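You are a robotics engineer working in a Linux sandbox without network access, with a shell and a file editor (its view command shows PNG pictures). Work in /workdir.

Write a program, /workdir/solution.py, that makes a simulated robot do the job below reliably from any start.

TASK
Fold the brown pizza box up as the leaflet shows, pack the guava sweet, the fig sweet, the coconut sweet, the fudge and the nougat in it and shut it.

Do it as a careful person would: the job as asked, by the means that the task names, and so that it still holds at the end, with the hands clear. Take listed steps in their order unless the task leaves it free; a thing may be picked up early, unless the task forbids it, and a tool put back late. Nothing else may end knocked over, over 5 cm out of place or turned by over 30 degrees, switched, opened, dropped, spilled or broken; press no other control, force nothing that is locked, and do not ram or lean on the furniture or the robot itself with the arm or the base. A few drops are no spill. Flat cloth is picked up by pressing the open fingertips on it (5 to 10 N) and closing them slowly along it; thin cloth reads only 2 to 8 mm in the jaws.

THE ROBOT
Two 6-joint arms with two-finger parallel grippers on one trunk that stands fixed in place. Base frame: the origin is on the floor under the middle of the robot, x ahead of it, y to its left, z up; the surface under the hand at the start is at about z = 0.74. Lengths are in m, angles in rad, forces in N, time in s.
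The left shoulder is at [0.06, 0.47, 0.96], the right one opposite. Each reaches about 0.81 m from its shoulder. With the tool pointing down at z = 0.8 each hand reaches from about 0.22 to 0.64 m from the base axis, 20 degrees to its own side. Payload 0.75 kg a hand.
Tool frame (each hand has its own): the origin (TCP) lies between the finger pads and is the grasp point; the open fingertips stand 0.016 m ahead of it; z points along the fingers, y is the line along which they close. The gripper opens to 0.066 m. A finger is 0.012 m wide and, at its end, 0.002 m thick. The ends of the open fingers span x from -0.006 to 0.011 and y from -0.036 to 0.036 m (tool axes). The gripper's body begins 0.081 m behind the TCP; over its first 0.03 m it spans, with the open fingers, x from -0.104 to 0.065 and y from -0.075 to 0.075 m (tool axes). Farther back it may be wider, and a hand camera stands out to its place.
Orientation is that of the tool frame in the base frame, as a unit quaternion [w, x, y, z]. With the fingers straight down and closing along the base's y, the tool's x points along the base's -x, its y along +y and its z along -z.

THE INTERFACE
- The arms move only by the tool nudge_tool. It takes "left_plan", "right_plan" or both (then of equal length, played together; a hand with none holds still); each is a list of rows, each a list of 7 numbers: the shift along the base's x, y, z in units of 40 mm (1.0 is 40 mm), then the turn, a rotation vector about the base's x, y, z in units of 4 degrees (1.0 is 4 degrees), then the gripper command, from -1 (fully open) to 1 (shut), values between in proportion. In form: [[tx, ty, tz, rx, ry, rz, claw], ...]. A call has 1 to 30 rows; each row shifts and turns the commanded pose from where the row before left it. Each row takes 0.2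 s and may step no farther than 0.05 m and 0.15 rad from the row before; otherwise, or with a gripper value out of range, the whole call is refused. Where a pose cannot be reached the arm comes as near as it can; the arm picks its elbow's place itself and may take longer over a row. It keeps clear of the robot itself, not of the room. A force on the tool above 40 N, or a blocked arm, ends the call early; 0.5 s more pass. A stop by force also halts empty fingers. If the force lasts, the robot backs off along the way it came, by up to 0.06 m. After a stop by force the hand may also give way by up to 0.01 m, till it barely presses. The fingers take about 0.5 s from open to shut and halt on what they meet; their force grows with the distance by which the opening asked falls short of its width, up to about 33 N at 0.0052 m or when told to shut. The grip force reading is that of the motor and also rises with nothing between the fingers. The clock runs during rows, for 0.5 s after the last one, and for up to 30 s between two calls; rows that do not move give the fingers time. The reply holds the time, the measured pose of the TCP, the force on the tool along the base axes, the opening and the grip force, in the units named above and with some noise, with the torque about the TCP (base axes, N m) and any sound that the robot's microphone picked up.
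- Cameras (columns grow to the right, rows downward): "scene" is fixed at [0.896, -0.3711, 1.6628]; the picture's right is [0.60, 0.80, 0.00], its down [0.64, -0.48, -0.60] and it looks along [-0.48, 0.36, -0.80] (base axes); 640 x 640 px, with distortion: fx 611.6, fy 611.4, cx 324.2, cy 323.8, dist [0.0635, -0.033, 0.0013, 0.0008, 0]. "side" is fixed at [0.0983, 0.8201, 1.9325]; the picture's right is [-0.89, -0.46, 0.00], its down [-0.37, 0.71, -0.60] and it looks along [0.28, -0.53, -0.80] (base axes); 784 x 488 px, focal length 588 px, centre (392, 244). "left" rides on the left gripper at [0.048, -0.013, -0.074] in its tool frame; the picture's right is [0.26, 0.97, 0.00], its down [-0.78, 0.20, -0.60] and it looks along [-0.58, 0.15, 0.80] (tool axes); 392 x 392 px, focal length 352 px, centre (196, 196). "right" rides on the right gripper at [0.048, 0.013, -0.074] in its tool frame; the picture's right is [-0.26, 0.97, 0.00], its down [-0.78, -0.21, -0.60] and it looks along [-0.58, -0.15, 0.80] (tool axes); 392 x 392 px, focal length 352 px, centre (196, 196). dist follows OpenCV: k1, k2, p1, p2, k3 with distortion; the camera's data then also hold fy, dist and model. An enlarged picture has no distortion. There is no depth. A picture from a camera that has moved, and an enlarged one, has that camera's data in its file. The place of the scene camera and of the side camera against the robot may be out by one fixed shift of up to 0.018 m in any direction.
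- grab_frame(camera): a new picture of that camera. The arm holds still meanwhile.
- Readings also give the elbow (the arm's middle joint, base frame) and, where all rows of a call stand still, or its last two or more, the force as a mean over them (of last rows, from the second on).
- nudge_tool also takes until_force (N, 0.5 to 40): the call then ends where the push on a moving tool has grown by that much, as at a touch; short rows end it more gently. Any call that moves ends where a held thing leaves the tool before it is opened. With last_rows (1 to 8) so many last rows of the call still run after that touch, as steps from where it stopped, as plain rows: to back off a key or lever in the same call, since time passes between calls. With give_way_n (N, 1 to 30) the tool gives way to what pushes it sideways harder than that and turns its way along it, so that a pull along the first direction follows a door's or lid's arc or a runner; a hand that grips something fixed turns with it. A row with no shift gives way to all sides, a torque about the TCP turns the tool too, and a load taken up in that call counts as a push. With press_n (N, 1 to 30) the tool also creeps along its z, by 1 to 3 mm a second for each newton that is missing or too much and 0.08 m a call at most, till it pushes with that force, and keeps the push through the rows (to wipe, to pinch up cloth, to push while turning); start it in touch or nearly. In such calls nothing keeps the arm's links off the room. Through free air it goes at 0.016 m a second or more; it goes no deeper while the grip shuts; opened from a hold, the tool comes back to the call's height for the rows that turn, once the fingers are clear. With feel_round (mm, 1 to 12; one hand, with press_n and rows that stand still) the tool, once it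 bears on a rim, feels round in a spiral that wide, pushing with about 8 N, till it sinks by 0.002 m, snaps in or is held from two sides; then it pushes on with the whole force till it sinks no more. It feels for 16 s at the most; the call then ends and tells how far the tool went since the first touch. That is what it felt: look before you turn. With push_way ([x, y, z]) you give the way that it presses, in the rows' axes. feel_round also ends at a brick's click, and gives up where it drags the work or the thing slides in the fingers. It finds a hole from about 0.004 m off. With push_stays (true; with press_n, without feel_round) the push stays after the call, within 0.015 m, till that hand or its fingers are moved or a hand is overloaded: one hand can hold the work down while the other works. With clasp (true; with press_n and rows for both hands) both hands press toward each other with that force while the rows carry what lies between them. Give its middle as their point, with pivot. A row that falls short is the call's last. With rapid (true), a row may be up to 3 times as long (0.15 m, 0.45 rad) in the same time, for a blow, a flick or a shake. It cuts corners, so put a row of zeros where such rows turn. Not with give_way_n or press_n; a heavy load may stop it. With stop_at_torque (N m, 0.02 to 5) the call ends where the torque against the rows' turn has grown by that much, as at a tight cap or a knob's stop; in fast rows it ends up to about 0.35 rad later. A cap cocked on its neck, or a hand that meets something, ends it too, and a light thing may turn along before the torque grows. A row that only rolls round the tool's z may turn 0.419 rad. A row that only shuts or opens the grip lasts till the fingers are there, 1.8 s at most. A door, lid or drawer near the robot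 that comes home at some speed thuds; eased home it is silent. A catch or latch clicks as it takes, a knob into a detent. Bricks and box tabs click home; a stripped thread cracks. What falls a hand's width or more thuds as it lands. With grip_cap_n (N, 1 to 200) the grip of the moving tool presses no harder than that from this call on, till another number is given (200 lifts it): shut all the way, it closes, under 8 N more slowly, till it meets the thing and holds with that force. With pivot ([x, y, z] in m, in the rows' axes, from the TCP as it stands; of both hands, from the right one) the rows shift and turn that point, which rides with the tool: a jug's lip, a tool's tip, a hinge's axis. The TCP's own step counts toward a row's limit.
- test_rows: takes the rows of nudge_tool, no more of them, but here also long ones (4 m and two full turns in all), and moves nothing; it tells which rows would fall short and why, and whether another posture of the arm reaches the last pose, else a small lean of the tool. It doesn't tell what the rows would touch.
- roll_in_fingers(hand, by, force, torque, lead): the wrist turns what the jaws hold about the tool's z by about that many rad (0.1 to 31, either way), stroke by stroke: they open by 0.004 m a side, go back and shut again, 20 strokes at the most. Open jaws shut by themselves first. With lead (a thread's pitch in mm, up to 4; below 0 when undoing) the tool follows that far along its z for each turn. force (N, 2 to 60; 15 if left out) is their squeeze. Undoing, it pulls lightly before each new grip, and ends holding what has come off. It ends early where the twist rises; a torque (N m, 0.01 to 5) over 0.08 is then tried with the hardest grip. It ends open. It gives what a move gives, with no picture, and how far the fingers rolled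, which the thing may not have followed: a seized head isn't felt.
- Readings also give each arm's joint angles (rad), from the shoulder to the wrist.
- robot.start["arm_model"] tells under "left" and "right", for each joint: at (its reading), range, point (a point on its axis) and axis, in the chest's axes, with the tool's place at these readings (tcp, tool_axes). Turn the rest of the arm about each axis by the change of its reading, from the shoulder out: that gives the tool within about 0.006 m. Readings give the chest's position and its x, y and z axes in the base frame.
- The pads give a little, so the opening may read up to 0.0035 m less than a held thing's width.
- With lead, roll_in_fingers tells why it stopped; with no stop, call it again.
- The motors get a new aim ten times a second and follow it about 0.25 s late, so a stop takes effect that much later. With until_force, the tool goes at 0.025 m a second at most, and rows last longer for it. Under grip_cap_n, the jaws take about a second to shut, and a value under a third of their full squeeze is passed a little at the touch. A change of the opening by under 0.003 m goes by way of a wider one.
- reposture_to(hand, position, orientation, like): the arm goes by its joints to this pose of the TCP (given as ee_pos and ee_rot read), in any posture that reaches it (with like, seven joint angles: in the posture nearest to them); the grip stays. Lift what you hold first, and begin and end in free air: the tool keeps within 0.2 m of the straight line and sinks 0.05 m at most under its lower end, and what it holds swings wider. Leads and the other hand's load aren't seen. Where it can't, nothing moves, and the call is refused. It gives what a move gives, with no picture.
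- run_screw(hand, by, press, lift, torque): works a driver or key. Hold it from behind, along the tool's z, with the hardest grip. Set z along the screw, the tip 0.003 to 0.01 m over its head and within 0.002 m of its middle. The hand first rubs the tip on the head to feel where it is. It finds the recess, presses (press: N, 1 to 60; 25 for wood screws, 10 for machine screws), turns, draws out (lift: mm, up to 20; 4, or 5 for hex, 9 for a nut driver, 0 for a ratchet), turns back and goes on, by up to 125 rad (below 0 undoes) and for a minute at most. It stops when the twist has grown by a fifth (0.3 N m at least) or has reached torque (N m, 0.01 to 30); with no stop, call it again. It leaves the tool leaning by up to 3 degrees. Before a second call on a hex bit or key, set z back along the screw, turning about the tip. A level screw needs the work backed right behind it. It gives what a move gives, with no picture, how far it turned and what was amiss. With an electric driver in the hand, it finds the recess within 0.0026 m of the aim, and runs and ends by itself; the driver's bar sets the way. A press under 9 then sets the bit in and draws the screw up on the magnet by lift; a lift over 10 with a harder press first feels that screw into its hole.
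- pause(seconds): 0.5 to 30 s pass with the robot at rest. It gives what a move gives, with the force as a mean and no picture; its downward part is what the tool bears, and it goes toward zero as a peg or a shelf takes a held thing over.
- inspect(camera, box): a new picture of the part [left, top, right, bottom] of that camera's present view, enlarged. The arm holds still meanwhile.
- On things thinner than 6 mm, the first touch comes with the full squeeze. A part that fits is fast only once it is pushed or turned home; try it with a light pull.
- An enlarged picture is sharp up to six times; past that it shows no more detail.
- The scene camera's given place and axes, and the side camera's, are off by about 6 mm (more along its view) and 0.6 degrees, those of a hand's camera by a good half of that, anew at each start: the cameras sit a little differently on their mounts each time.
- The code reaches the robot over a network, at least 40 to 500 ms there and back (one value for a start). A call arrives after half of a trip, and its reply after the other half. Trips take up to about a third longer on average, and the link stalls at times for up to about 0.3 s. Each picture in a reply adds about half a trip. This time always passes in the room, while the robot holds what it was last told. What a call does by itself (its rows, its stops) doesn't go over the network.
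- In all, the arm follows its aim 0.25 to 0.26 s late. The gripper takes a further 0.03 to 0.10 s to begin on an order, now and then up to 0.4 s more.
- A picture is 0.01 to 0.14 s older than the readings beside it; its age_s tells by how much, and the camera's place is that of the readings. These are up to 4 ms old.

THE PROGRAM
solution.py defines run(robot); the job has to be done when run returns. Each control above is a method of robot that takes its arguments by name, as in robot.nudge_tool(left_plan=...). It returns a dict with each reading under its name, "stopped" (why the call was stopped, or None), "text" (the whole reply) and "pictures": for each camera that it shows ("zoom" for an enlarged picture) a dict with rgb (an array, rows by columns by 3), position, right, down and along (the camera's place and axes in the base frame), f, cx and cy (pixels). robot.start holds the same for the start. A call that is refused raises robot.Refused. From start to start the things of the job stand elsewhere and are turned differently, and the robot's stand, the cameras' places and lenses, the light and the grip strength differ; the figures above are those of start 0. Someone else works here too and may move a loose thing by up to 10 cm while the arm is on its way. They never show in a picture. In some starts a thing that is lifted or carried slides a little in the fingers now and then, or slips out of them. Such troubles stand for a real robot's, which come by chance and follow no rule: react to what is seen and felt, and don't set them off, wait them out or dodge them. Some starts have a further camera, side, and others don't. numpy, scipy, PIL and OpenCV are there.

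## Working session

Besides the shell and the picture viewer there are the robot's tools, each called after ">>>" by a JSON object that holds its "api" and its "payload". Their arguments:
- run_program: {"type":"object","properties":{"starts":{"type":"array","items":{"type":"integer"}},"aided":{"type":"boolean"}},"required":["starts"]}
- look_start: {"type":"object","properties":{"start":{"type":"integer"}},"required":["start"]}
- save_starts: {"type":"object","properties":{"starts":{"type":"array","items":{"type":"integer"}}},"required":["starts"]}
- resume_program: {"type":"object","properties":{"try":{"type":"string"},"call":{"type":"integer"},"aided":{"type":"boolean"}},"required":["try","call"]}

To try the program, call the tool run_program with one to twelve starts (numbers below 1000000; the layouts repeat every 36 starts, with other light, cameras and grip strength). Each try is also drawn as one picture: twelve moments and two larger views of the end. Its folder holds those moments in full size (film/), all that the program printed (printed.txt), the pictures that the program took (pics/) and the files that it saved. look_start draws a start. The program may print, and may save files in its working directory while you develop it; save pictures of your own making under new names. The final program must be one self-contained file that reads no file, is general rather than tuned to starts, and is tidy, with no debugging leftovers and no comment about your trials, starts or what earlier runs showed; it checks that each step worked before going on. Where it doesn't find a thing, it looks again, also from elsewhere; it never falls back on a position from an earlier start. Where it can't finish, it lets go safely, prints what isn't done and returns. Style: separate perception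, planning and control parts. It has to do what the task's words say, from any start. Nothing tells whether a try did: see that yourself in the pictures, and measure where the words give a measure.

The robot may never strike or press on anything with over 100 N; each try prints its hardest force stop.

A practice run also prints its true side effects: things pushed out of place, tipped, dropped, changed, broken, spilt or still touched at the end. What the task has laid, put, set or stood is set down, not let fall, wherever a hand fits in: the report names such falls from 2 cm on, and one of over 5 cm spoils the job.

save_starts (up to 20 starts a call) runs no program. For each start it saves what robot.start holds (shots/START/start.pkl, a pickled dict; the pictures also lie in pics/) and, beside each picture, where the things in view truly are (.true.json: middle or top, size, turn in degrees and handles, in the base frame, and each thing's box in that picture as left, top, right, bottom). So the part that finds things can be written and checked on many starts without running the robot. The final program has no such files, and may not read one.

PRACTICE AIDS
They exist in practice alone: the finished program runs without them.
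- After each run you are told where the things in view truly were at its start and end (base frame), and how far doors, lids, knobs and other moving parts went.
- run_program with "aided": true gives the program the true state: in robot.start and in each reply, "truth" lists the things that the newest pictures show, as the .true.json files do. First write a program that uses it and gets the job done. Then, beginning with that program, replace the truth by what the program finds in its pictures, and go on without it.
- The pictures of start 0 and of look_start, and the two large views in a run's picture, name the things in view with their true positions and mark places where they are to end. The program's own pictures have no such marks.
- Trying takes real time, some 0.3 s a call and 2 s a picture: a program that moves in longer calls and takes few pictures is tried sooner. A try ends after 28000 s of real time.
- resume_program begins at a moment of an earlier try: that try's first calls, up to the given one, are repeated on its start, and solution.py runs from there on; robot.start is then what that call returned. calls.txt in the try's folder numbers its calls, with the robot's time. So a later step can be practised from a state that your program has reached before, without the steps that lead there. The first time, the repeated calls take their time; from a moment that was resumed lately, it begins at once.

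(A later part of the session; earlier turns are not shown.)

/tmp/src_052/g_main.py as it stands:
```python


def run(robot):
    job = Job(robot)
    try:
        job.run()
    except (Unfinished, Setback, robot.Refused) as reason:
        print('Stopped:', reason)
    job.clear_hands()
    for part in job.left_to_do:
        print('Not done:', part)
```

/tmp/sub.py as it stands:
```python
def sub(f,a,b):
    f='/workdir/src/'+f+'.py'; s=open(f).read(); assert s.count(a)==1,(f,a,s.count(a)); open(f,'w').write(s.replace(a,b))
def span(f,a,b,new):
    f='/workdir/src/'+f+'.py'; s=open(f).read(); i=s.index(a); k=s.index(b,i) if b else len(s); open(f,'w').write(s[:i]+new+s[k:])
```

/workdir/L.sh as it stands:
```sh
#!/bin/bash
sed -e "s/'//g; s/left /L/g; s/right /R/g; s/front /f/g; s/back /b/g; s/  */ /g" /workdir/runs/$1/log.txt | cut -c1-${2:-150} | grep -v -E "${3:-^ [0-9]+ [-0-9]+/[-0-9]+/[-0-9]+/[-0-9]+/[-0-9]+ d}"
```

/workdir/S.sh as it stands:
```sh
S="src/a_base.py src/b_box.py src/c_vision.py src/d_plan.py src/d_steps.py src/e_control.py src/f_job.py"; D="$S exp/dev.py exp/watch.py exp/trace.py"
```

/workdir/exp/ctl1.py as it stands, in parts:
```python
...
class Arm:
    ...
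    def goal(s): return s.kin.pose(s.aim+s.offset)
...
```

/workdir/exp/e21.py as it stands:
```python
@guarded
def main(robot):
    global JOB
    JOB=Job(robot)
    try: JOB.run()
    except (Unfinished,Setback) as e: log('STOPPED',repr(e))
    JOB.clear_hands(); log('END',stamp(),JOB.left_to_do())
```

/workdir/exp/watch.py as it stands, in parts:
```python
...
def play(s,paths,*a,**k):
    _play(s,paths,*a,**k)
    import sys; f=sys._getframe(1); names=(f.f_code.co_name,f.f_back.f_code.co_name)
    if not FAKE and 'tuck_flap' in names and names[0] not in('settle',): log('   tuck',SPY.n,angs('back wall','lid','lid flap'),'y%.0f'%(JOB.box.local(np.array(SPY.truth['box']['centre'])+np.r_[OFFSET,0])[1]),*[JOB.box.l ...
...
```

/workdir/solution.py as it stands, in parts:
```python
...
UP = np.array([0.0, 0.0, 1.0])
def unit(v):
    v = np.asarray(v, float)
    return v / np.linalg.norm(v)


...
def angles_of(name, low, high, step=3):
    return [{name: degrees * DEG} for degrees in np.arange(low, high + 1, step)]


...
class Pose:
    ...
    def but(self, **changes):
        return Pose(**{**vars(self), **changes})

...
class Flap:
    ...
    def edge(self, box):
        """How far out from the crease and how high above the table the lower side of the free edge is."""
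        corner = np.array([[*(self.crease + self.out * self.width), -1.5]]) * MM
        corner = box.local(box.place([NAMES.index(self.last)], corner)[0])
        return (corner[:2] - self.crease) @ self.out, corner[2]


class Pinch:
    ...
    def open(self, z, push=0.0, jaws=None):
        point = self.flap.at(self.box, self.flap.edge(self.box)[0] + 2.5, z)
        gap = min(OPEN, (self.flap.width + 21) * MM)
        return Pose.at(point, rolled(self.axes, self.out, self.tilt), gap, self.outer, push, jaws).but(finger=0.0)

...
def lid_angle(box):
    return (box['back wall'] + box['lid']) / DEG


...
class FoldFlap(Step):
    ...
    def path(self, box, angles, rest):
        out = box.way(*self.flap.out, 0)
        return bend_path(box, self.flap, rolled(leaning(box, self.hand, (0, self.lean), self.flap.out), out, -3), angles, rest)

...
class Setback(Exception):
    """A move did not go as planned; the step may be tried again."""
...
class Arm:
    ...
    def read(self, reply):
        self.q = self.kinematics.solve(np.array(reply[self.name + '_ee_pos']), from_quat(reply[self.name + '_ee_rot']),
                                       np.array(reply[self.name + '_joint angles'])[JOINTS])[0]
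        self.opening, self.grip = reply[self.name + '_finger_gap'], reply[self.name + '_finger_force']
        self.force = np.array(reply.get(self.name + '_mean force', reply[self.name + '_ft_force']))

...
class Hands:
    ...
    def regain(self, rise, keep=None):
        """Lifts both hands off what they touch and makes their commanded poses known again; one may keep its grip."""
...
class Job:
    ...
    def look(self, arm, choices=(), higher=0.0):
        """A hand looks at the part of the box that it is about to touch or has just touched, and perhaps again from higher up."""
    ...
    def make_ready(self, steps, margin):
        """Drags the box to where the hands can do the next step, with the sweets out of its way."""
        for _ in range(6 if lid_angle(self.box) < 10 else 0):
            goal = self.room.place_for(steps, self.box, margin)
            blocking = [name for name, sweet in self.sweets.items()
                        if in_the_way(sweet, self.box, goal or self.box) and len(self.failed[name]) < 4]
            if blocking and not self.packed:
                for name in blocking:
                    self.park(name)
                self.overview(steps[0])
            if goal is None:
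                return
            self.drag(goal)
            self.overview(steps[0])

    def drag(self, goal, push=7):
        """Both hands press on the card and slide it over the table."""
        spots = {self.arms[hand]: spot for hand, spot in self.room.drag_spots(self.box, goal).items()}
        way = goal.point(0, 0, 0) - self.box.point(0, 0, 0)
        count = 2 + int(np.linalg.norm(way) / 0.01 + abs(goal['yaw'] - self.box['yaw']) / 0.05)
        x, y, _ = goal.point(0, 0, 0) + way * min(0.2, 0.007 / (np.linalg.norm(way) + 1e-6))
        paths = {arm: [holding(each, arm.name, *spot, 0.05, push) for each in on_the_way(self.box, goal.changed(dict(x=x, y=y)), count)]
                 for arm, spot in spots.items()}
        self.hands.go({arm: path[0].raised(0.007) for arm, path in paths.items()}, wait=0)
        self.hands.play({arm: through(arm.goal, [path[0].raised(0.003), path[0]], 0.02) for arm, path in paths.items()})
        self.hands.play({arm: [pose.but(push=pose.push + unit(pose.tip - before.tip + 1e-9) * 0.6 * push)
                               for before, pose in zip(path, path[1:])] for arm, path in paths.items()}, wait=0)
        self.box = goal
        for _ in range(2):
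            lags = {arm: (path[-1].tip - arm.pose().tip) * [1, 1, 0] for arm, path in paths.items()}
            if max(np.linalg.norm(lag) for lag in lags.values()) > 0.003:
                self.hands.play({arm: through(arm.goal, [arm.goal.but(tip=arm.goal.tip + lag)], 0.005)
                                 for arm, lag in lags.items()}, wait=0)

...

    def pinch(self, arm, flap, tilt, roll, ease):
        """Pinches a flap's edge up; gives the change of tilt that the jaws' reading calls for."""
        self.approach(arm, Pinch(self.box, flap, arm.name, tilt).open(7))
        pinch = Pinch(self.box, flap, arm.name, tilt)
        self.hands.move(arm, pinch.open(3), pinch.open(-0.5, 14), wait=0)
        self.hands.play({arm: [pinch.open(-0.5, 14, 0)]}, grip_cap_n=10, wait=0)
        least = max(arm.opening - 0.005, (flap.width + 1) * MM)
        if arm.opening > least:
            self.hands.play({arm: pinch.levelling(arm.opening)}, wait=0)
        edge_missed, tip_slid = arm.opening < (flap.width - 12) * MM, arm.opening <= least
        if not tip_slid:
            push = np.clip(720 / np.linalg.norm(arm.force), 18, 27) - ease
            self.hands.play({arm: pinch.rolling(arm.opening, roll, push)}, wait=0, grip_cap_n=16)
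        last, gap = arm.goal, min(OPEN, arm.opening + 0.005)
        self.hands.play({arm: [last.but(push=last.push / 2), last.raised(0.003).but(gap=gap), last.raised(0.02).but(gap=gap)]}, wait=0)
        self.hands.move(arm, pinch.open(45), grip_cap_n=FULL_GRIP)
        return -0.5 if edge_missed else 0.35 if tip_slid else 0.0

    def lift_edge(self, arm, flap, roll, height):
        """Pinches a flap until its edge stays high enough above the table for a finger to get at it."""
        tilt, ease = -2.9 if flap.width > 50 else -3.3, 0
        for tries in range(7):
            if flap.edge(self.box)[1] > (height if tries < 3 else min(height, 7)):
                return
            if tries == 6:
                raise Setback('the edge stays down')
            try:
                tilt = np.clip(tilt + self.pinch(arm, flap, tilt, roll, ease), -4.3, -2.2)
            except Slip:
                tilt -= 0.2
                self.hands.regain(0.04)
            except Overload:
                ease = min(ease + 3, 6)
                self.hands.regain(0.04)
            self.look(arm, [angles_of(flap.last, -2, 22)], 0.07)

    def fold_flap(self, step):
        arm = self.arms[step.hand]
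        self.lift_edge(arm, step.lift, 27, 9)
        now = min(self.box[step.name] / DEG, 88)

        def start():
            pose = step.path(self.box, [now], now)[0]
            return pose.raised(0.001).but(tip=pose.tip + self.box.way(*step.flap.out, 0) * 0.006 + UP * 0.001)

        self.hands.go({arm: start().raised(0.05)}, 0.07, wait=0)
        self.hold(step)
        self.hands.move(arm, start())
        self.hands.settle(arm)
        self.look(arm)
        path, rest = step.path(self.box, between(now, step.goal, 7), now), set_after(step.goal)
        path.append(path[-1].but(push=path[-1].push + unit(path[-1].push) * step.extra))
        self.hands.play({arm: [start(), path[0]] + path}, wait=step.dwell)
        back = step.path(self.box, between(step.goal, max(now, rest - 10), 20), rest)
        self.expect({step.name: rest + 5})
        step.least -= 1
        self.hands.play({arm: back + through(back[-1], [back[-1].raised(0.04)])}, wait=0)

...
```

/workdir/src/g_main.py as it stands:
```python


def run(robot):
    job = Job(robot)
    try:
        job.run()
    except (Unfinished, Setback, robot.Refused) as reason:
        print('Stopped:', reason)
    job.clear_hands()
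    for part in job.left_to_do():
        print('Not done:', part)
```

>>> {"api": "run_program", "payload": {"starts": [119], "aided": true}}

```text
start 119: the program ran to its end; ended at 1430 s after 723 calls; force stops 1, the hardest at 42 N; side effects: none; picture: runs/055_start119/film.png
truly, at the start (base frame, m): brown pizza box middle [0.344, -0.083, 0.741], turned 168.0 degrees; guava sweet middle [0.313, 0.258, 0.753], turned 18.0 degrees; brown pizza box inside top [0.343, -0.084, 0.743], turned 168.0 degrees; fig sweet middle [0.227, 0.228, 0.754], turned 31.0 degrees; coconut sweet middle [0.431, 0.237, 0.751], turned -154.0 degrees; fudge middle [0.533, -0.188, 0.752], turned -23.0 degrees; nougat middle [0.567, -0.504, 0.752], turned 54.0 degrees; brown pizza box right front ear middle [0.256, 0.061, 0.741], turned to -0.0 degrees (shut 90.0, open 0.0); brown pizza box back wall middle [0.318, -0.201, 0.741], turned to -0.0 degrees (shut 90.0, open 0.0); brown pizza box wall top middle [0.375, 0.062, 0.741], turned to -0.0 degrees (shut 90.0, open 0.0); brown pizza box inner wall middle [0.38, 0.088, 0.741], turned to 0.0 degrees (shut 90.0, open 0.0); brown pizza box front wall middle [0.369, 0.035, 0.741], turned to -0.0 degrees (shut 90.0, open 0.0); brown pizza box right back ear middle [0.206, -0.176, 0.741], turned to 0.0 degrees (shut 90.0, open 0.0); brown pizza box left back ear middle [0.431, -0.224, 0.741], turned to 0.0 degrees (shut 90.0, open 0.0); brown pizza box right side middle [0.231, -0.059, 0.741], turned to 0.0 degrees (shut 90.0, open 0.0); brown pizza box left side middle [0.457, -0.107, 0.741], turned to 0.0 degrees (shut 90.0, open 0.0)
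truly, at the end (base frame, m): brown pizza box middle [0.352, 0.046, 0.741], turned -177.0 degrees; guava sweet middle [0.307, 0.085, 0.756], turned 4.0 degrees; fig sweet middle [0.392, 0.088, 0.757], turned 3.0 degrees; coconut sweet middle [0.353, 0.038, 0.754], turned -179.0 degrees; fudge middle [0.4, -0.006, 0.755], turned 3.0 degrees; nougat middle [0.314, -0.013, 0.755], turned 3.0 degrees; brown pizza box wall top middle [0.348, 0.139, 0.79], turned to 88.5 degrees (shut 90.0, open 0.0); brown pizza box front wall middle [0.348, 0.143, 0.766], turned to 89.4 degrees (shut 90.0, open 0.0); brown pizza box inner wall middle [0.348, 0.136, 0.766], turned to 90.7 degrees (shut 90.0, open 0.0); brown pizza box lid flap middle [0.348, 0.131, 0.763], turned to 85.9 degrees (shut 90.0, open 0.0); brown pizza box left front ear middle [0.41, 0.142, 0.766], turned to 89.6 degrees (shut 90.0, open 0.0); brown pizza box back wall middle [0.357, -0.051, 0.766], turned to 88.1 degrees (shut 90.0, open 0.0); brown pizza box right back ear middle [0.292, -0.05, 0.766], turned to 89.5 degrees (shut 90.0, open 0.0); brown pizza box lid middle [0.353, 0.039, 0.786], turned to 94.0 degrees (shut 90.0, open 0.0); brown pizza box right side middle [0.261, 0.042, 0.766], turned to 89.9 degrees (shut 90.0, open 0.0); brown pizza box right lid wing middle [0.269, 0.038, 0.768], turned to 100.2 degrees (shut 90.0, open 0.0)
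truly, parts that move: brown pizza box right front ear turns from 90 (shut) to 0 (open) degrees: -0 at the start, -67.6 to 166.9 on the way, 89.6 at the end; brown pizza box back wall turns from 90 (shut) to 0 (open) degrees: -0 at the start, -0.5 to 90.5 on the way, 88.1 at the end; brown pizza box wall top turns from 90 (shut) to 0 (open) degrees: -0 at the start, -0 to 97.5 on the way, 88.5 at the end; brown pizza box inner wall turns from 90 (shut) to 0 (open) degrees: 0 at the start, 0 to 109.6 on the way, 90.7 at the end; brown pizza box front wall turns from 90 (shut) to 0 (open) degrees: -0 at the start, -0.3 to 90.6 on the way, 89.4 at the end; brown pizza box right back ear turns from 90 (shut) to 0 (open) degrees: 0 at the start, -67.6 to 159.6 on the way, 89.5 at the end; brown pizza box left back ear turns from 90 (shut) to 0 (open) degrees: 0 at the start, -69.6 to 162.1 on the way, 89.4 at the end; brown pizza box right side turns from 90 (shut) to 0 (open) degrees: 0 at the start, 0 to 157.5 on the way, 89.9 at the end
```

```bash
cd /workdir; ./L.sh 055_start119 175 | sed 's/array(//g; s/)//g' | grep -v -E "^ +(tuck|sentry)" | head -150
```

```text
SURVEY #39 t67 at 344,-85,168 err -0,-2,-0
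 gua 316,254,16 h26 err 3,-1,-2 | fig 230,226,29 h28 err 3,-0,-2 | coc 433,233,24 h22 err 2,-1,-2 | fud 533,-190,155 h24 err 0,-0,-2 | nou 567,-507,57 h24 err -0,-1,3
MARK survey 39
 sight #41 t77 gua 316,253,17 h26 err 3,-2,-1 l 1 0 
 put gua 420,420,0 h26 err 4,-4,0 unseen
 sight #55 t102 fig 231,225,30 h28 err 4,-1,-1 l 1 -35 
 put fig 360,510,0 h28 err 3,-1,0 unseen
 sight #71 t132 coc 433,234,27 h22 err 2,-1,1 l 1 0 
 put coc 480,510,0 h22 err 6,-1,0 unseen
 sight #86 t160 fud 532,-190,157 h24 err -1,0,-0 r 1 0 
 put fud 420,-450,0 h24 err -1,0,0 unseen
 ov #101 t186 at 344,-85,168 err -0,-0,-0 sh0.90 
 drag 103 (l, [351.7, -38.6, 743.5], [-1.4, 2.8, -1.3], [-5., 6., 5.] (r, [ 300.6, -271.1, 744.1], [-2.3, -0.2, -0.7], [-4., -0., 8.]
 drag 104 (l, [392.6, 106.2, 744.7], [ 0.4, 4.5, -0.1], [ 5., -9., 3.] (r, [ 391. , -132.3, 743.8], [-1.3, 1. , -0.9], [-5., -4., 2.]
 drag 105 (l, [393.8, 106. , 744.4], [ 1.8, 8.9, -0.4], [-8., 8., 13.] (r, [ 393.1, -132.6, 743.8], [-0.4, 1.8, -0.9], [-5., -3., 3.]
 drag 106 (l, [394.6, 105. , 744.4], [ 4.2, 12.3, -0.4], [-8., 10., 14.] (r, [ 393.6, -133.2, 743.5], [ 0.9, 2. , -1.2], [6., 5., 1.]
 drag to at 390,50,180 err 8,31,8
 ov #109 t200 at 383,17,172 err 1,-1,-0 sh0.90 
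 drag 111 (l, [387.6, 64.8, 744.8], [-1.9, 3.6, 0. ], [-2., 1., 2.] (r, [ 352.8, -173.3, 743.4], [-3. , -1.9, -1.4], [-2., 1., 3.]
 drag 112 (l, [391.8, 106. , 744.4], [ 0.4, 4.3, -0.4], [ 6., -8., 3.] (r, [ 392.6, -135.2, 743.9], [ 1.2, -1.8, -0.9], [-3., -4., 4.
 drag 113 (l, [392.2, 105.9, 744.3], [ 1.2, 8.5, -0.5], [-8., 8., 13.] (r, [ 391.1, -133.6, 743.7], [ 0.9, -2.1, -1.1], [-4., -3., 2.
 drag 114 (l, [393.3, 104.1, 744.2], [ 3.1, 10.9, -0.6], [-8., 9., 14.] (r, [ 390.9, -133.2, 743.8], [ 0.4, -1.9, -1. ], [-4., -4., 2
 drag to at 390,50,180 err 3,5,7
 ov #117 t215 at 388,41,173 err 1,-1,-0 sh0.89 
 drag 119 (l, [392.2, 90.3, 744.5], [-1.7, 4.8, -0.2], [-3., 2., 4.] (r, [ 364.4, -150.9, 743.5], [-0.7, -3.2, -1.3], [-3., -2., 2.]
 drag 120 (l, [389.4, 100.6, 744.6], [-0.9, 3.7, -0.2], [ 5., -8., 2.] (r, [ 393.6, -141.5, 744. ], [ 3.2, -3.3, -0.8], [-6., -4., 3.
 drag 121 (l, [391.6, 99.4, 744.3], [ 0.3, 6.2, -0.5], [-9., 10., 15.] (r, [ 390.9, -138.3, 743.4], [ 3.8, -3.4, -1.3], [ 2., -0., 2.
 drag to at 390,50,180 err 3,-1,6
 ov #124 t226 at 388,49,174 err 1,-1,-0 sh0.92 
 drag 126 (l, [392.6, 97.4, 744.2], [-0.6, 3.2, -0.6], [-1., 0., 7.] (r, [ 364.5, -141.1, 743.6], [-2.8, -1.7, -1.2], [-1., -0., 3.]
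 drag 127 (l, [387.2, 97.3, 744.4], [-3.2, 2.1, -0.4], [ 8., -6., 4.] (r, [ 394.8, -144.2, 743.8], [ 4.4, -4.3, -1. ], [-6., -3., 3.]
 drag 128 (l, [387.5, 97.1, 744.2], [-6.1, 4.1, -0.6], [-10., 12., 15.] (r, [ 395.2, -144.2, 743.4], [ 9.2, -8.6, -1.4], [ 6., -3., 8
 drag 129 (l, [390.2, 94.6, 744.4], [-6.2, 3.6, -0.4], [-9., 10., 13.] (r, [ 389.6, -139.3, 743.9], [ 8.5, -8.1, -0.9], [8., 2., 1.]
 drag to at 390,50,180 err 4,-2,5
 ov #132 t238 at 387,50,175 err 1,-1,-0 sh0.88 
 roll F23 push 27
 look LS 7(5
 SETBACK #149 t268 out of reach [fold_flap, lift_edge, pinch, move]
 ov #155 t275 at 395,50,174 err 0,-1,-0 sh0.89 LS 5(5 LFE -0(0 LBE -0(0
 drag 157 (l, [399.9, 93.7, 744.3], [-0.4, -1.1, -0.5], [ 3., -4., 10.] (r, [ 371.6, -140.7, 743. ], [-2.8, -1.9, -1.8], [-4., -2., 7
 drag 158 (l, [386.2, 94.2, 744.9], [-2.8, -0.7, 0.2], [ 8., -6., 2.] (r, [ 392.7, -143.5, 743.8], [ 3.8, -3.5, -1. ], [-6., -4., 5.]
 drag 159 (l, [385.4, 94.5, 744.5], [-6.3, -1.3, -0.2], [-1., 2., 12.] (r, [ 393. , -143.1, 743.4], [ 7.9, -6.6, -1.4], [ 4., -2., 8.
 drag 160 (l, [385.6, 94.5, 744.5], [-9.6, -1.8, -0.2], [-7., 5., 15.] (r, [ 389. , -139.9, 743.7], [ 7.9, -6.5, -1. ], [7., 2., 1.]
 drag to at 390,50,180 err 1,-2,4
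 ov #163 t288 at 392,51,175 err 1,-1,0 sh0.89 
 drag 165 (l, [393.3, 100.8, 744.9], [-2.5, 4.6, 0.1], [-4., 5., 5.] (r, [ 373.7, -138.5, 743.2], [-2.2, -0.6, -1.6], [-0., 0., 9.]
 drag 166 (l, [387.2, 95.6, 744.6], [-2.4, 0.8, -0.1], [ 8., -4., 3.] (r, [ 391.2, -143.3, 743.8], [ 1.6, -3. , -1. ], [-8., -3., 8.]
 drag 167 (l, [387. , 95.4, 744.6], [-4.9, 1.5, -0.1], [-5., 9., 15.] (r, [ 392.1, -143.1, 743.4], [ 4.1, -5.8, -1.4], [-6., -7., 8.]
 drag 168 (l, [387.3, 95.3, 744.7], [-7.3, 2.1, -0. ], [-9., 11., 17.] (r, [ 392.3, -142.4, 743.4], [ 6.8, -7.9, -1.4], [-1., -5., 7.
 drag to at 390,50,180 err -1,0,3
 ov #171 t299 at 393,49,177 err 1,-1,-0 sh0.90 
 drag 173 (l, [396.5, 93.3, 744.4], [ 0.6, -0.2, -0.4], [ 1., -1., 10.] (r, [ 378.6, -143.1, 743.4], [-3.4, -2. , -1.3], [-2., -0., 7
 drag 174 (l, [387.7, 95.4, 744.6], [-1.7, 0.1, -0.2], [ 9., -6., 3.] (r, [ 391.9, -143.1, 743.7], [ 2.5, -3.4, -1.1], [-6., -3., 4.]
 drag 175 (l, [387.6, 95.5, 744.5], [-3.4, 0.3, -0.2], [-3., 5., 14.] (r, [ 391.6, -142.3, 743.6], [ 4.8, -5.9, -1.2], [-2., -4., 6.]
 drag 176 (l, [387.8, 95.5, 744.5], [-5. , 0.5, -0.2], [-5., 6., 14.] (r, [ 390.5, -139.6, 743.6], [ 5.9, -5.8, -1.2], [-2., -4., 6.]
 drag to at 390,50,180 err 1,-1,2
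 ov #179 t310 at 391,50,178 err 1,-1,-0 sh0.89 
 roll F24 push 27
 look LS 12(13
 ov #203 t362 at 380,49,180 err 1,-1,-1 sh0.84 LS 88(90 LFE -35(-33 LBE -34(-33
MARK Fold Lside 203
 roll F29 push 24
 STOP #211 row 3 (Lhand: the force on the tool passed its limit at 42 N (the rea
 look RS 12(13
 ov #227 t414 at 384,48,180 err 1,-1,-1 sh0.74 RS 89(91 RFE -34(-35 RBE -38(-35
MARK Fold Rside 227
 ov #237 t437 at 383,49,180 err 1,-1,-1 sh0.74 LS 81(82 LBE 76(87
MARK Tuck Lbear 237
 ov #245 t458 at 382,50,180 err 1,-1,0 sh0.74 RS 80(82 RBE 88(86
MARK Tuck Rbear 245
 ov #255 t482 at 383,50,180 err 1,-1,-0 sh0.72 LS 74(76 LFE 88(88
MARK Tuck Lfear 255
 ov #265 t505 at 383,49,180 err 1,-1,-0 sh0.71 RS 78(83 RFE 94(90
MARK Tuck Rfear 265
 ov #278 t531 at 382,49,180 err 1,-1,-0 sh0.69 LS 86(87
MARK True Lside 278
 ov #290 t554 at 382,48,180 err 1,-1,-0 sh0.68 RS 88(90
MARK True Rside 290
 roll F33 push 22
 look IW 7(8
 roll F28 push 26
 look IW 17(15
 323 raise 0/1/15/87/90/87/90 d [3.5 0.6] g0.0 [-202.4 2.6] [-202.4 2.6] F [ 3. -2. -1.] dz-1.9
 326 raise 41/1/17/87/90/88/90 d [3.5 1.6] g0.0 [-166.6 50.8] [-166.6 50.8] F [-1. 0. 4.] dz0.5
 327 raise 41/1/17/87/90/88/90 d [3.5 1.6] g32.0 [-174. 32.] [-199.2 12.3] F [ 0. -0. -2.] dz-0.5
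 329 catch 88/98/40/90/90/90/90 d [3.5 1.6] g33.2 [-77.1 38.3] [-105.8 21.6] F [-1. 3. 11.] dz-3.9
 330 fold_ 89/97/57/90/90/90/90 d [3.5 1.6] g32.4 [-65.7 3.6] [-98.1 3.5] F [ 4. -3. 3.] dz-3.4
 331 fold_ 90/71/110/90/90/90/90 d [3.5 1.6] g8.2 [-86.3 3.5] [-94.5 3.4] F [-4. 9. -7.] dz-2.5
 332 seat_ 90/76/104/90/90/90/90 d [3.5 1.6] g9.6 [-85.5 20.4] [-95.1 20.3] F [ 1. -1. -8.] dz2.3
 TEXT #333 heard: click, click
 333 seat_ 90/82/98/90/90/90/90 d [3.5 1.6] g9.0 [-86.1 2.3] [-95.1 2.3] F [-3. 8. 23.] dz-5.7
 334 seat_ 90/82/97/90/90/90/90 d [3.5 1.6] g30.0 [-79.4 6.8] [-109.4 6.7] F [-1. 1. -4.] dz-3.2
 rolled 90/82/97
 ov #342 t667 at 385,31,180 err 1,-3,-0 sh0.63 FW 90(89 WT 89(89 IW 89(90
MARK Roll fwall 342
 drag 344 (l, [385.9, 123.2, 792. ], [ 0.9, -0.8, -0.7], [-0., 2., 8.] (r, [ 380.5, -162.5, 743.7], [-3.5, -3.5, -1.1], [-5., -6., 7.
 drag 345 (l, [375.3, 149.1, 792.4], [-1.3, 2.3, -0.4], [ 6., -7., 3.] (r, [ 374.4, -136.1, 743.3], [-2.3, 0.1, -1.4], [-4., -7., 9.]
 drag to at 378,50,180 err 3,-8,-1
 ov #348 t676 at 377,57,181 err 2,-1,-0 sh0.61 
 roll F20 push 27
 look LLW 1(0
 roll F20 push 27
 look LLW 1(0
 roll F19 push 27
 look LLW 1(0
 roll F19 push 27
 look LLW 3(0
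 roll F20 push 27
 look LLW 1(0
 roll F21 push 27
 look LLW 1(0
 SETBACK #424 t811 the edge stays down []
 ov #430 t818 at 393,49,181 err 0,-2,0 sh0.61 LLW -1(0
 drag 432 (l, [388.7, 144.1, 791.1], [-2.1, 2.1, -1.7], [-3., 2., 9.] (r, [ 395.6, -141.5, 743.3], [-2.5, -0.6, -1.5], [1., 2., 6.]
 drag 433 (l, [395.4, 159.3, 790.8], [ 1.3, 4.1, -1.9], [ 4., -7., 2.] (r, [ 394.8, -126.2, 743.6], [ 0.7, 1.6, -1.2], [-3., -8., 9.]
 drag 434 (l, [395.3, 158.8, 791.1], [ 2.4, 7.7, -1.7], [-7., 6., 13.] (r, [ 393.5, -124.9, 743.4], [-0. , 4.6, -1.4], [ 7., 4., -0.]
 drag 435 (l, [395.5, 158. , 790.9], [ 3.7, 10.6, -1.9], [-8., 10., 15.] (r, [ 391.4, -126.9, 743.5], [-2.7, 5.5, -1.3], [6., 6., 0.]
 drag to at 394,60,180 err -3,-5,0
 ov #438 t830 at 397,55,180 err 1,-2,0 sh0.60 
 roll F17 push 27
 look LLW -2(0
 roll F20 push 27
 look LLW 1(0
 roll F20 push 27
 look LLW 1(0
 roll F19 push 27
 look LLW 11(14
 SETBACK #491 t925 out of reach [fold_flap, hold]
 ov #497 t931 at 406,49,180 err 2,-3,-1 sh0.58 LLW 16(14
 drag 499 (l, [404.2, 142.4, 792.2], [-0.9, 0.3, -0.6], [ 1., 0., 10.] (r, [ 403.3, -142.4, 743.5], [-3.7, -1.5, -1.3], [-6., -5., 8.
 drag 500 (l, [389.9, 158.6, 792.3], [-1.8, 3.4, -0.4], [ 7., -6., 5.] (r, [ 386.8, -126.4, 743.7], [-4.9, 1.4, -1.1], [6., 3., 1.]
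 drag 501 (l, [390.6, 157.4, 791.9], [-2.8, 5.6, -0.9], [-6., 7., 15.] (r, [ 386.9, -126. , 743.5], [-9.6, 3.2, -1.3], [-8., -5., 14.
 drag 502 (l, [391. , 157.2, 792. ], [-3.5, 7.6, -0.8], [-9., 10., 16.] (r, [ 387.6, -126.1, 743.6], [-13.7, 4.9, -1.2], [-10., -5., 
 drag to at 394,60,180 err 3,-7,-1
 ov #505 t944 at 396,61,181 err 2,-2,-1 sh0.64 
 ov #515 t972 at 403,59,178 err 2,-1,-0 sh0.64 LLW 99(101
MARK Fold Llid wing 515
 roll F26 push 27
 look RLW 19(16
 ov #539 t1025 at 397,62,182 err 2,-3,0 sh0.56 RLW 19(17
 ov #550 t1055 at 389,64,187 err 2,-2,-0 sh0.57 RLW 73(74
 ov #562 t1086 at 387,63,188 err 1,-2,0 sh0.58 RLW 106(100
MARK Fold Rlid wing 562
 drag 564 (l, [371.3, 154.4, 791.9], [-2.2, -0.5, -0.9], [-3., 1., 11.] (r, [ 412.3, -125.5, 743.3], [-1. , -0.2, -1.5], [-1., -1., 8
 drag 565 (l, [331.2, 128.2, 792. ], [-4.6, -1.6, -0.8], [ 6., -3., 2.] (r, [ 333.8, -156.4, 744. ], [-1.9, -3.2, -0.8], [6., 5., 0.]
 drag 566 (l, [331.8, 127.9, 792. ], [-8.6, -3.6, -0.8], [-9., 5., 14.] (r, [ 333.9, -156.2, 743.5], [-3.8, -6.3, -1.3], [ -4., -10.,
 drag 567 (l, [333. , 128.9, 792.1], [-11.4, -4.5, -0.7], [-9., 5., 13.] (r, [ 334.5, -155.2, 743.5], [-5. , -8.2, -1.3], [ -7., -14.
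 drag to at 342,40,180 err 0,3,-4
 ov #570 t1099 at 349,40,183 err 1,-2,-0 sh0.63 
 roll F23 push 27
```

```bash
cd /workdir; ls -ld --time-style=full-iso runs/03[2-9]_* runs/04* runs/05* | awk '{print $7,$9}' | sed 's/\.[0-9]* / /' | while read t r; do echo $t $r $(tail -n1 $r/calls.txt) $(ls $r/pics | grep -c png) $(stat -c %y $r/log.txt 2>/dev/null | cut -c12-19); done
```

```text
20:45:28 runs/032_start0 134 259.0 s reposture_to 49 20:45:09
20:45:40 runs/032_start22 149 271.1 s nudge_tool 58 20:45:24
21:37:09 runs/032_start30 1074 2111.7 s nudge_tool 400 21:35:25
20:46:17 runs/032_start9 134 318.9 s nudge_tool 54 20:45:58
22:55:56 runs/033_start36 866 1790.0 s nudge_tool 241 22:54:20
22:38:23 runs/033_start45 547 1154.3 s nudge_tool 158 22:37:22
22:17:49 runs/033_start48 174 421.0 s nudge_tool 64 22:17:24
22:35:22 runs/033_start58 538 1075.2 s nudge_tool 141 22:34:32
22:47:31 runs/033_start65 949 1714.9 s nudge_tool 216 22:46:16
22:33:32 runs/033_start66 432 948.6 s nudge_tool 133 22:32:43
00:03:22 runs/034_start45 222 471.7 s grab_frame 17 00:02:32
00:23:52 runs/035_start36 278 627.6 s grab_frame 12 00:23:15
00:34:29 runs/036_start45 203 437.6 s grab_frame 7 00:33:58
00:37:24 runs/037_start36 252 586.3 s nudge_tool 3 00:36:46
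00:43:30 runs/038_start36 289 645.0 s reposture_to 6 00:42:38
02:02:54 runs/039_start101 659 1585.7 s nudge_tool 174 02:01:10
01:27:05 runs/039_start81 248 589.9 s nudge_tool 83 01:26:26
01:54:45 runs/039_start84 612 1296.8 s nudge_tool 171 01:53:24
01:53:51 runs/039_start94 569 1304.0 s nudge_tool 158 01:52:29
02:59:25 runs/040_start39 545 1204.0 s nudge_tool 149 02:58:12
02:45:44 runs/040_start49 354 748.9 s nudge_tool 112 02:44:40
02:42:58 runs/040_start53 297 695.5 s nudge_tool 98 02:42:16
02:56:35 runs/040_start57 514 1097.6 s nudge_tool 155 02:55:27
03:25:31 runs/041_start53 275 616.5 s grab_frame 23 03:24:55
03:48:22 runs/042_start53 357 787.5 s grab_frame 61 03:47:36
04:04:12 runs/043_start53 290 624.4 s grab_frame 35 04:03:32
04:13:33 runs/044_start53 241 539.7 s grab_frame 18 04:12:57
04:46:36 runs/045_start43 509 1077.9 s nudge_tool 149 04:45:51
04:46:28 runs/045_start50 454 1050.2 s nudge_tool 133 04:45:43
04:45:31 runs/045_start52 468 1031.9 s nudge_tool 138 04:44:42
04:46:05 runs/045_start62 464 1075.5 s nudge_tool 135 04:45:09
05:06:41 runs/046_start50 287 637.8 s reposture_to 8 05:06:12
05:11:39 runs/047_start50 276 626.1 s reposture_to 5 05:11:00
05:21:53 runs/048_start50 296 669.6 s nudge_tool 9 05:21:20
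05:25:46 runs/049_start50 287 647.7 s grab_frame 9 05:25:17
05:29:02 runs/050_start50 287 648.3 s grab_frame 9 05:28:30
05:32:13 runs/051_start50 296 666.1 s grab_frame 12 05:31:43
05:53:31 runs/052_start109 462 974.0 s nudge_tool 128
05:59:11 runs/052_start133 532 1182.5 s nudge_tool 146
05:56:51 runs/052_start135 522 1111.9 s nudge_tool 142
06:01:16 runs/052_start140 576 1335.7 s nudge_tool 164
06:31:18 runs/054_start119 433 855.1 s nudge_tool 144 06:30:42
06:36:50 runs/054_start133 543 1103.2 s nudge_tool 143 06:35:54
06:39:47 runs/054_start140 526 1217.6 s nudge_tool 158 06:38:49
06:44:24 runs/054_start142 648 1443.9 s nudge_tool 184 06:43:31
07:43:19 runs/055_start119 723 1430.0 s nudge_tool 196 07:42:20
```

```bash
cd /workdir; ./L.sh 055_start119 150 | sed 's/array(//g; s/)//g' | grep -v -E "^ +(tuck|sentry|drag [0-9])" | tail -n 42
```

```text
 ov #497 t931 at 406,49,180 err 2,-3,-1 sh0.58 LLW 16(14
 drag to at 394,60,180 err 3,-7,-1
 ov #505 t944 at 396,61,181 err 2,-2,-1 sh0.64 
 ov #515 t972 at 403,59,178 err 2,-1,-0 sh0.64 LLW 99(101
MARK Fold Llid wing 515
 roll F26 push 27
 look RLW 19(16
 ov #539 t1025 at 397,62,182 err 2,-3,0 sh0.56 RLW 19(17
 ov #550 t1055 at 389,64,187 err 2,-2,-0 sh0.57 RLW 73(74
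 ov #562 t1086 at 387,63,188 err 1,-2,0 sh0.58 RLW 106(100
MARK Fold Rlid wing 562
 drag to at 342,40,180 err 0,3,-4
 ov #570 t1099 at 349,40,183 err 1,-2,-0 sh0.63 
 roll F23 push 27
 look LF 16(14
 ov #592 t1145 at 349,43,183 err 1,-4,-0 sh0.61 LF 73(59
MARK Fold lid flap 592
 sight #595 t1152 gua 420,421,179 h26 err 4,-2,-1 l 1 0 
 put gua 306,85,3 h26 err 3,-2,-1 unseen
 sight #611 t1180 fig 362,510,180 h28 err 5,-1,-0 l 1 0 
 put fig 388,89,3 h28 err 0,-1,-0 unseen
 sight #625 t1206 coc 479,510,2 h22 err 5,-1,2 l 1 0 
 put coc 349,39,3 h22 err -0,1,2 unseen
 sight #642 t1237 fud 420,-449,180 h24 err -1,1,-0 r 1 0 
 put fud 393,-7,3 h24 err -3,-3,-0 unseen
 sight #658 t1268 nou 566,-505,54 h24 err -1,1,0 r 1 0 
 put nou 311,-11,3 h24 err 1,1,-0 unseen
 ov #675 t1300 at 350,45,182 err 2,-2,-1 sh0.52 
MARK packed 675
 LID lift_ #684 t1324 0/-1/58/101/100 lid@ [231. 38.] at 351,45,182 err -1,-0,-1 fl58
 LID seen #688 t1329 0/-1/58/101/100 lid@ [229. 38.] at 354,42,182 err 2,-2,-1 fl58
 ov #688 t1329 at 354,42,182 err 2,-2,-1 sh0.64 BW 16(0 lid 1(-1 LF 58(58
 LID swing #696 t1356 0/27/58/101/100 lid@ [165. 118.] at 354,42,182 err 2,-1,-1 fl58
 LID seen #700 t1362 0/27/58/101/100 lid@ [164. 118.] at 355,41,182 err 3,-3,-1 fl58
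 ov #700 t1362 at 355,41,182 err 3,-3,-1 sh0.42 BW 51(0 lid 15(27 LF 58(58
 LID hold_ #709 t1393 90/59/58/101/100 lid@ [16. 95.] at 355,41,182 err 2,-2,-1 fl58
 ajar at 354,41,182 err 1,-2,-1 BW 90(90 lid 60(59 LF 55(58 sh0.43
 LID tuck_ #718 t1418 88/94/86/101/100 lid@ [ 4. 45.] at 354,41,182 err 2,-3,-1 fl90
 LID seen #722 t1424 88/94/86/101/100 lid@ [ 5. 45.] at 349,42,184 err -3,-2,1 fl90
 ov #722 t1424 at 349,42,184 err -3,-2,1 sh0.57 BW 91(88 lid 87(94 LF 90(86
MARK Shut lid 722
END #723 t1430 []
```

```bash
cd /workdir; cat > /tmp/ed6.py <<'EOF'
exec(open('/tmp/sub.py').read())
sub('f_job',"for _ in range(6 if lid_angle(self.box) < 10 else 0):","for tries in range(6 if lid_angle(self.box) < 10 else 0):")
sub('f_job',"            self.drag(goal)\n","            self.drag(goal, 7 + 1.5 * tries)\n")
sub('f_job',"def drag(self, goal, push=7):","def drag(self, goal, push):")
sub('f_job',"""        self.hands.play({arm: [pose.but(push=pose.push + unit(pose.tip - before.tip + 1e-9) * 0.6 * push)
                               for before, pose in zip(path, path[1:])] for arm, path in paths.items()}, wait=0)
""","""        sunk = {arm: UP * np.clip((arm.goal.tip - arm.pose().tip)[2], 0, 0.0015) for arm in paths}
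        self.hands.play({arm: [pose.but(tip=pose.tip - sunk[arm], push=pose.push + unit(pose.tip - before.tip + 1e-9) * 0.6 * push)
                               for before, pose in zip(path, path[1:])] for arm, path in paths.items()}, wait=0)
""")
sub('f_job',"def pinch(self, arm, flap, tilt, roll, ease):","def pinch(self, arm, flap, tilt, roll, firmer):")
sub('f_job',"18, 27) - ease","18, 27) + firmer")
span('f_job',"        tilt, ease = -2.9","    def fold_flap",'''        tilt, firmer = -2.9 if flap.width > 50 else -3.3, 0
        for tries in range(7):
            if flap.edge(self.box)[1] > (height if tries < 3 else min(height, 7)):
                return
            if tries == 6:
                raise Setback('the edge stays down')
            gripped = False
            try:
                change = self.pinch(arm, flap, tilt, roll, firmer)
                tilt, gripped = np.clip(tilt + change, -4.3, -2.2), not change
            except Slip:
                tilt -= 0.2
                self.hands.regain(0.04)
            except Overload:
                firmer = max(firmer - 3, -6)
                self.hands.regain(0.04)
            self.look(arm, [angles_of(flap.last, -2, 22)], 0.07)
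            if gripped and flap.edge(self.box)[1] < 3:
                firmer = min(firmer + 4, 8)

''')
EOF
python3 /tmp/ed6.py; sed -i 's/wrap(Job,.drag.,lambda j,r,goal,\*\*k/wrap(Job,"drag",lambda j,r,goal,*a,**k/' exp/watch.py; grep -n '"drag"' exp/watch.py | cut -c1-80
. ./S.sh; ./mk.sh $D exp/e21.py; LEAF=0.62 ./allfake.sh 11 25; tail -n 2 /tmp/f11.txt /tmp/f25.txt; grep -c SETBACK /tmp/f11.txt /tmp/f25.txt; ./mk.sh $S src/g_main.py; python3 /tmp/unused.py; python3 -m pyflakes solution.py 2>/dev/null | head; rm -rf /tmp/src_056; cp -r src /tmp/src_056
```

```text
45:wrap(Job,"drag",lambda j,r,goal,*a,**k: log(' drag to',box_line(j)))
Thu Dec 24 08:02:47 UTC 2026
==> /tmp/f11.txt <==
END #245 t726 []
time 726.0999999999996 calls 245

==> /tmp/f25.txt <==
END #245 t723 []
time 723.4999999999999 calls 245
/tmp/f11.txt:0
/tmp/f25.txt:0
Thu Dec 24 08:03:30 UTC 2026
unused arg to_check_again box 1128
152 2251
```

>>> {"api": "run_program", "payload": {"starts": [146,148,149,150,152,154,159,162,163,164,169,178]}}

```text
start 146: the program ran to its end; ended at 993 s after 450 calls; force stops 4, the hardest at 52 N; side effects: none; picture: runs/056_start146/film.png
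truly, at the start (base frame, m): brown pizza box middle [0.423, -0.003, 0.741], turned 157.0 degrees; guava sweet middle [0.292, 0.317, 0.753], turned 68.0 degrees; brown pizza box inside top [0.423, -0.004, 0.743], turned 157.0 degrees; fig sweet middle [0.643, 0.249, 0.754], turned 65.0 degrees; coconut sweet middle [0.466, 0.343, 0.751], turned 155.0 degrees; fudge middle [0.499, -0.301, 0.752], turned 71.0 degrees; nougat middle [0.434, -0.52, 0.752], turned -110.0 degrees; brown pizza box back wall middle [0.376, -0.114, 0.741], turned to -0.0 degrees (shut 90.0, open 0.0); brown pizza box right front ear middle [0.364, 0.155, 0.741], turned to -0.0 degrees (shut 90.0, open 0.0); brown pizza box lid middle [0.331, -0.221, 0.741], turned to 0.0 degrees (shut 90.0, open 0.0); brown pizza box right back ear middle [0.27, -0.069, 0.741], turned to 0.0 degrees (shut 90.0, open 0.0); brown pizza box right side middle [0.317, 0.042, 0.741], turned to 0.0 degrees (shut 90.0, open 0.0); brown pizza box right lid wing middle [0.233, -0.183, 0.741], turned to 0.0 degrees (shut 90.0, open 0.0); brown pizza box front wall middle [0.47, 0.108, 0.741], turned to -0.0 degrees (shut 90.0, open 0.0); brown pizza box wall top middle [0.481, 0.134, 0.741], turned to -0.0 degrees (shut 90.0, open 0.0); brown pizza box left back ear middle [0.483, -0.159, 0.741], turned to 0.0 degrees (shut 90.0, open 0.0)
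truly, at the end (base frame, m): brown pizza box middle [0.37, 0.009, 0.741], turned 179.0 degrees; guava sweet middle [0.332, 0.054, 0.756], turned -2.0 degrees; brown pizza box inside top [0.37, 0.007, 0.743], turned 179.0 degrees; fig sweet middle [0.414, 0.052, 0.757], turned -2.0 degrees; coconut sweet middle [0.375, 0.007, 0.754], turned 178.0 degrees; fudge middle [0.411, -0.045, 0.755], turned -2.0 degrees; nougat middle [0.329, -0.044, 0.755], turned 178.0 degrees; brown pizza box wall top middle [0.372, 0.102, 0.79], turned to 89.7 degrees (shut 90.0, open 0.0); brown pizza box right front ear middle [0.309, 0.103, 0.766], turned to 89.6 degrees (shut 90.0, open 0.0); brown pizza box front wall middle [0.372, 0.105, 0.766], turned to 89.4 degrees (shut 90.0, open 0.0); brown pizza box inner wall middle [0.372, 0.099, 0.766], turned to 90.0 degrees (shut 90.0, open 0.0); brown pizza box lid flap middle [0.372, 0.094, 0.763], turned to 84.6 degrees (shut 90.0, open 0.0); brown pizza box left front ear middle [0.434, 0.101, 0.766], turned to 89.6 degrees (shut 90.0, open 0.0); brown pizza box back wall middle [0.369, -0.089, 0.766], turned to 87.6 degrees (shut 90.0, open 0.0); brown pizza box right back ear middle [0.304, -0.084, 0.766], turned to 89.4 degrees (shut 90.0, open 0.0); brown pizza box left back ear middle [0.433, -0.086, 0.766], turned to 89.4 degrees (shut 90.0, open 0.0)
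truly, parts that move: brown pizza box back wall turns from 90 (shut) to 0 (open) degrees: -0 at the start, -0.5 to 90.5 on the way, 87.6 at the end; brown pizza box right front ear turns from 90 (shut) to 0 (open) degrees: -0 at the start, -40.2 to 162.6 on the way, 89.6 at the end; brown pizza box lid turns from 90 (shut) to 0 (open) degrees: 0 at the start, -1.3 to 94.6 on the way, 94.5 at the end; brown pizza box right back ear turns from 90 (shut) to 0 (open) degrees: 0 at the start, -40.1 to 160.8 on the way, 89.4 at the end; brown pizza box right side turns from 90 (shut) to 0 (open) degrees: 0 at the start, 0 to 149.6 on the way, 89.6 at the end; brown pizza box right lid wing turns from 90 (shut) to 0 (open) degrees: 0 at the start, 0 to 172 on the way, 101.6 at the end; brown pizza box front wall turns from 90 (shut) to 0 (open) degrees: -0 at the start, -0.3 to 90.6 on the way, 89.4 at the end; brown pizza box wall top turns from 90 (shut) to 0 (open) degrees: -0 at the start, -0.1 to 98.1 on the way, 89.7 at the end

start 148: the program ran to its end; ended at 1103 s after 487 calls; force stops 2, the hardest at 46 N; side effects: none; picture: runs/056_start148/film.png
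truly, at the start (base frame, m): brown pizza box middle [0.436, 0.158, 0.741], turned 157.0 degrees; guava sweet middle [0.529, 0.48, 0.753], turned 157.0 degrees; brown pizza box inside top [0.435, 0.156, 0.743], turned 157.0 degrees; fig sweet middle [0.326, 0.514, 0.754], turned -31.0 degrees; coconut sweet middle [0.658, 0.345, 0.751], turned -115.0 degrees; fudge middle [0.543, -0.277, 0.752], turned -166.0 degrees; nougat middle [0.645, -0.154, 0.752], turned -66.0 degrees; brown pizza box lid middle [0.344, -0.06, 0.741], turned to 0.0 degrees (shut 90.0, open 0.0); brown pizza box back wall middle [0.389, 0.047, 0.741], turned to -0.0 degrees (shut 90.0, open 0.0); brown pizza box right lid wing middle [0.245, -0.022, 0.741], turned to 0.0 degrees (shut 90.0, open 0.0); brown pizza box right back ear middle [0.283, 0.092, 0.741], turned to 0.0 degrees (shut 90.0, open 0.0); brown pizza box left lid wing middle [0.44, -0.104, 0.741], turned to 0.0 degrees (shut 90.0, open 0.0); brown pizza box left back ear middle [0.496, 0.002, 0.741], turned to 0.0 degrees (shut 90.0, open 0.0); brown pizza box lid flap middle [0.301, -0.162, 0.741], turned to 0.0 degrees (shut 90.0, open 0.0); brown pizza box right side middle [0.329, 0.203, 0.741], turned to 0.0 degrees (shut 90.0, open 0.0); brown pizza box inner wall middle [0.504, 0.319, 0.741], turned to 0.0 degrees (shut 90.0, open 0.0)
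truly, at the end (base frame, m): brown pizza box middle [0.371, 0.019, 0.741], turned -179.0 degrees; guava sweet middle [0.332, 0.059, 0.756], turned -179.0 degrees; brown pizza box inside top [0.371, 0.017, 0.743], turned -179.0 degrees; fig sweet middle [0.416, 0.06, 0.757], turned 1.0 degrees; coconut sweet middle [0.373, 0.013, 0.754], turned -179.0 degrees; fudge middle [0.414, -0.035, 0.755], turned -179.0 degrees; nougat middle [0.331, -0.037, 0.755], turned -179.0 degrees; brown pizza box wall top middle [0.369, 0.112, 0.79], turned to 89.5 degrees (shut 90.0, open 0.0); brown pizza box right front ear middle [0.307, 0.111, 0.766], turned to 89.6 degrees (shut 90.0, open 0.0); brown pizza box front wall middle [0.369, 0.115, 0.766], turned to 89.4 degrees (shut 90.0, open 0.0); brown pizza box inner wall middle [0.369, 0.108, 0.766], turned to 89.6 degrees (shut 90.0, open 0.0); brown pizza box lid flap middle [0.369, 0.104, 0.763], turned to 85.2 degrees (shut 90.0, open 0.0); brown pizza box left front ear middle [0.432, 0.113, 0.766], turned to 89.6 degrees (shut 90.0, open 0.0); brown pizza box right back ear middle [0.307, -0.076, 0.766], turned to 89.4 degrees (shut 90.0, open 0.0); brown pizza box back wall middle [0.372, -0.079, 0.766], turned to 87.6 degrees (shut 90.0, open 0.0); brown pizza box left back ear middle [0.436, -0.074, 0.766], turned to 89.4 degrees (shut 90.0, open 0.0)
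truly, parts that move: brown pizza box lid turns from 90 (shut) to 0 (open) degrees: 0 at the start, -1.3 to 94.6 on the way, 94.5 at the end; brown pizza box back wall turns from 90 (shut) to 0 (open) degrees: -0 at the start, -0.5 to 90.5 on the way, 87.6 at the end; brown pizza box right lid wing turns from 90 (shut) to 0 (open) degrees: 0 at the start, 0 to 172 on the way, 101.8 at the end; brown pizza box right back ear turns from 90 (shut) to 0 (open) degrees: 0 at the start, -51.7 to 164.6 on the way, 89.4 at the end; brown pizza box left lid wing turns from 90 (shut) to 0 (open) degrees: 0 at the start, 0 to 172 on the way, 100.9 at the end; brown pizza box left back ear turns from 90 (shut) to 0 (open) degrees: 0 at the start, -55.3 to 161.8 on the way, 89.4 at the end; brown pizza box lid flap turns from 90 (shut) to 0 (open) degrees: 0 at the start, 0 to 114.6 on the way, 85.2 at the end; brown pizza box right side turns from 90 (shut) to 0 (open) degrees: 0 at the start, 0 to 152.6 on the way, 89.7 at the end

start 149: the program ran to its end; ended at 1390 s after 598 calls; force stops 0; side effects: none; picture: runs/056_start149/film.png
truly, at the start (base frame, m): brown pizza box middle [0.42, 0.145, 0.741], turned 171.0 degrees; guava sweet middle [0.487, 0.506, 0.753], turned 39.0 degrees; brown pizza box inside top [0.42, 0.143, 0.743], turned 171.0 degrees; fig sweet middle [0.573, 0.326, 0.754], turned 175.0 degrees; coconut sweet middle [0.626, 0.254, 0.751], turned -77.0 degrees; fudge middle [0.572, -0.115, 0.752], turned -159.0 degrees; nougat middle [0.431, -0.278, 0.752], turned -150.0 degrees; brown pizza box inner wall middle [0.447, 0.318, 0.741], turned to 0.0 degrees (shut 90.0, open 0.0); brown pizza box lid middle [0.385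, -0.089, 0.741], turned to 0.0 degrees (shut 90.0, open 0.0); brown pizza box wall top middle [0.443, 0.292, 0.741], turned to -0.0 degrees (shut 90.0, open 0.0); brown pizza box right lid wing middle [0.28, -0.076, 0.741], turned to 0.0 degrees (shut 90.0, open 0.0); brown pizza box front wall middle [0.438, 0.265, 0.741], turned to -0.0 degrees (shut 90.0, open 0.0); brown pizza box back wall middle [0.402, 0.026, 0.741], turned to -0.0 degrees (shut 90.0, open 0.0); brown pizza box right back ear middle [0.288, 0.043, 0.741], turned to 0.0 degrees (shut 90.0, open 0.0); brown pizza box left front ear middle [0.553, 0.249, 0.741], turned to -0.0 degrees (shut 90.0, open 0.0); brown pizza box lid flap middle [0.369, -0.198, 0.741], turned to 0.0 degrees (shut 90.0, open 0.0)
truly, at the end (base frame, m): brown pizza box middle [0.396, 0.068, 0.741], turned -177.0 degrees; guava sweet middle [0.352, 0.109, 0.756], turned 2.0 degrees; brown pizza box inside top [0.396, 0.067, 0.743], turned -177.0 degrees; fig sweet middle [0.435, 0.112, 0.757], turned -177.0 degrees; coconut sweet middle [0.399, 0.064, 0.754], turned 3.0 degrees; fudge middle [0.443, 0.015, 0.755], turned -177.0 degrees; nougat middle [0.355, 0.008, 0.755], turned -177.0 degrees; brown pizza box wall top middle [0.392, 0.162, 0.789], turned to 93.5 degrees (shut 90.0, open 0.0); brown pizza box right front ear middle [0.33, 0.158, 0.766], turned to 89.6 degrees (shut 90.0, open 0.0); brown pizza box front wall middle [0.392, 0.165, 0.766], turned to 89.4 degrees (shut 90.0, open 0.0); brown pizza box inner wall middle [0.392, 0.158, 0.765], turned to 85.7 degrees (shut 90.0, open 0.0); brown pizza box left front ear middle [0.454, 0.165, 0.766], turned to 89.6 degrees (shut 90.0, open 0.0); brown pizza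 box lid middle [0.402, -0.04, 0.869], turned to 49.8 degrees (shut 90.0, open 0.0); brown pizza box right lid wing middle [0.317, -0.025, 0.868], turned to 100.8 degrees (shut 90.0, open 0.0); brown pizza box right side middle [0.305, 0.064, 0.766], turned to 89.9 degrees (shut 90.0, open 0.0); brown pizza box lid flap middle [0.4, -0.003, 0.963], turned to 64.2 degrees (shut 90.0, open 0.0)
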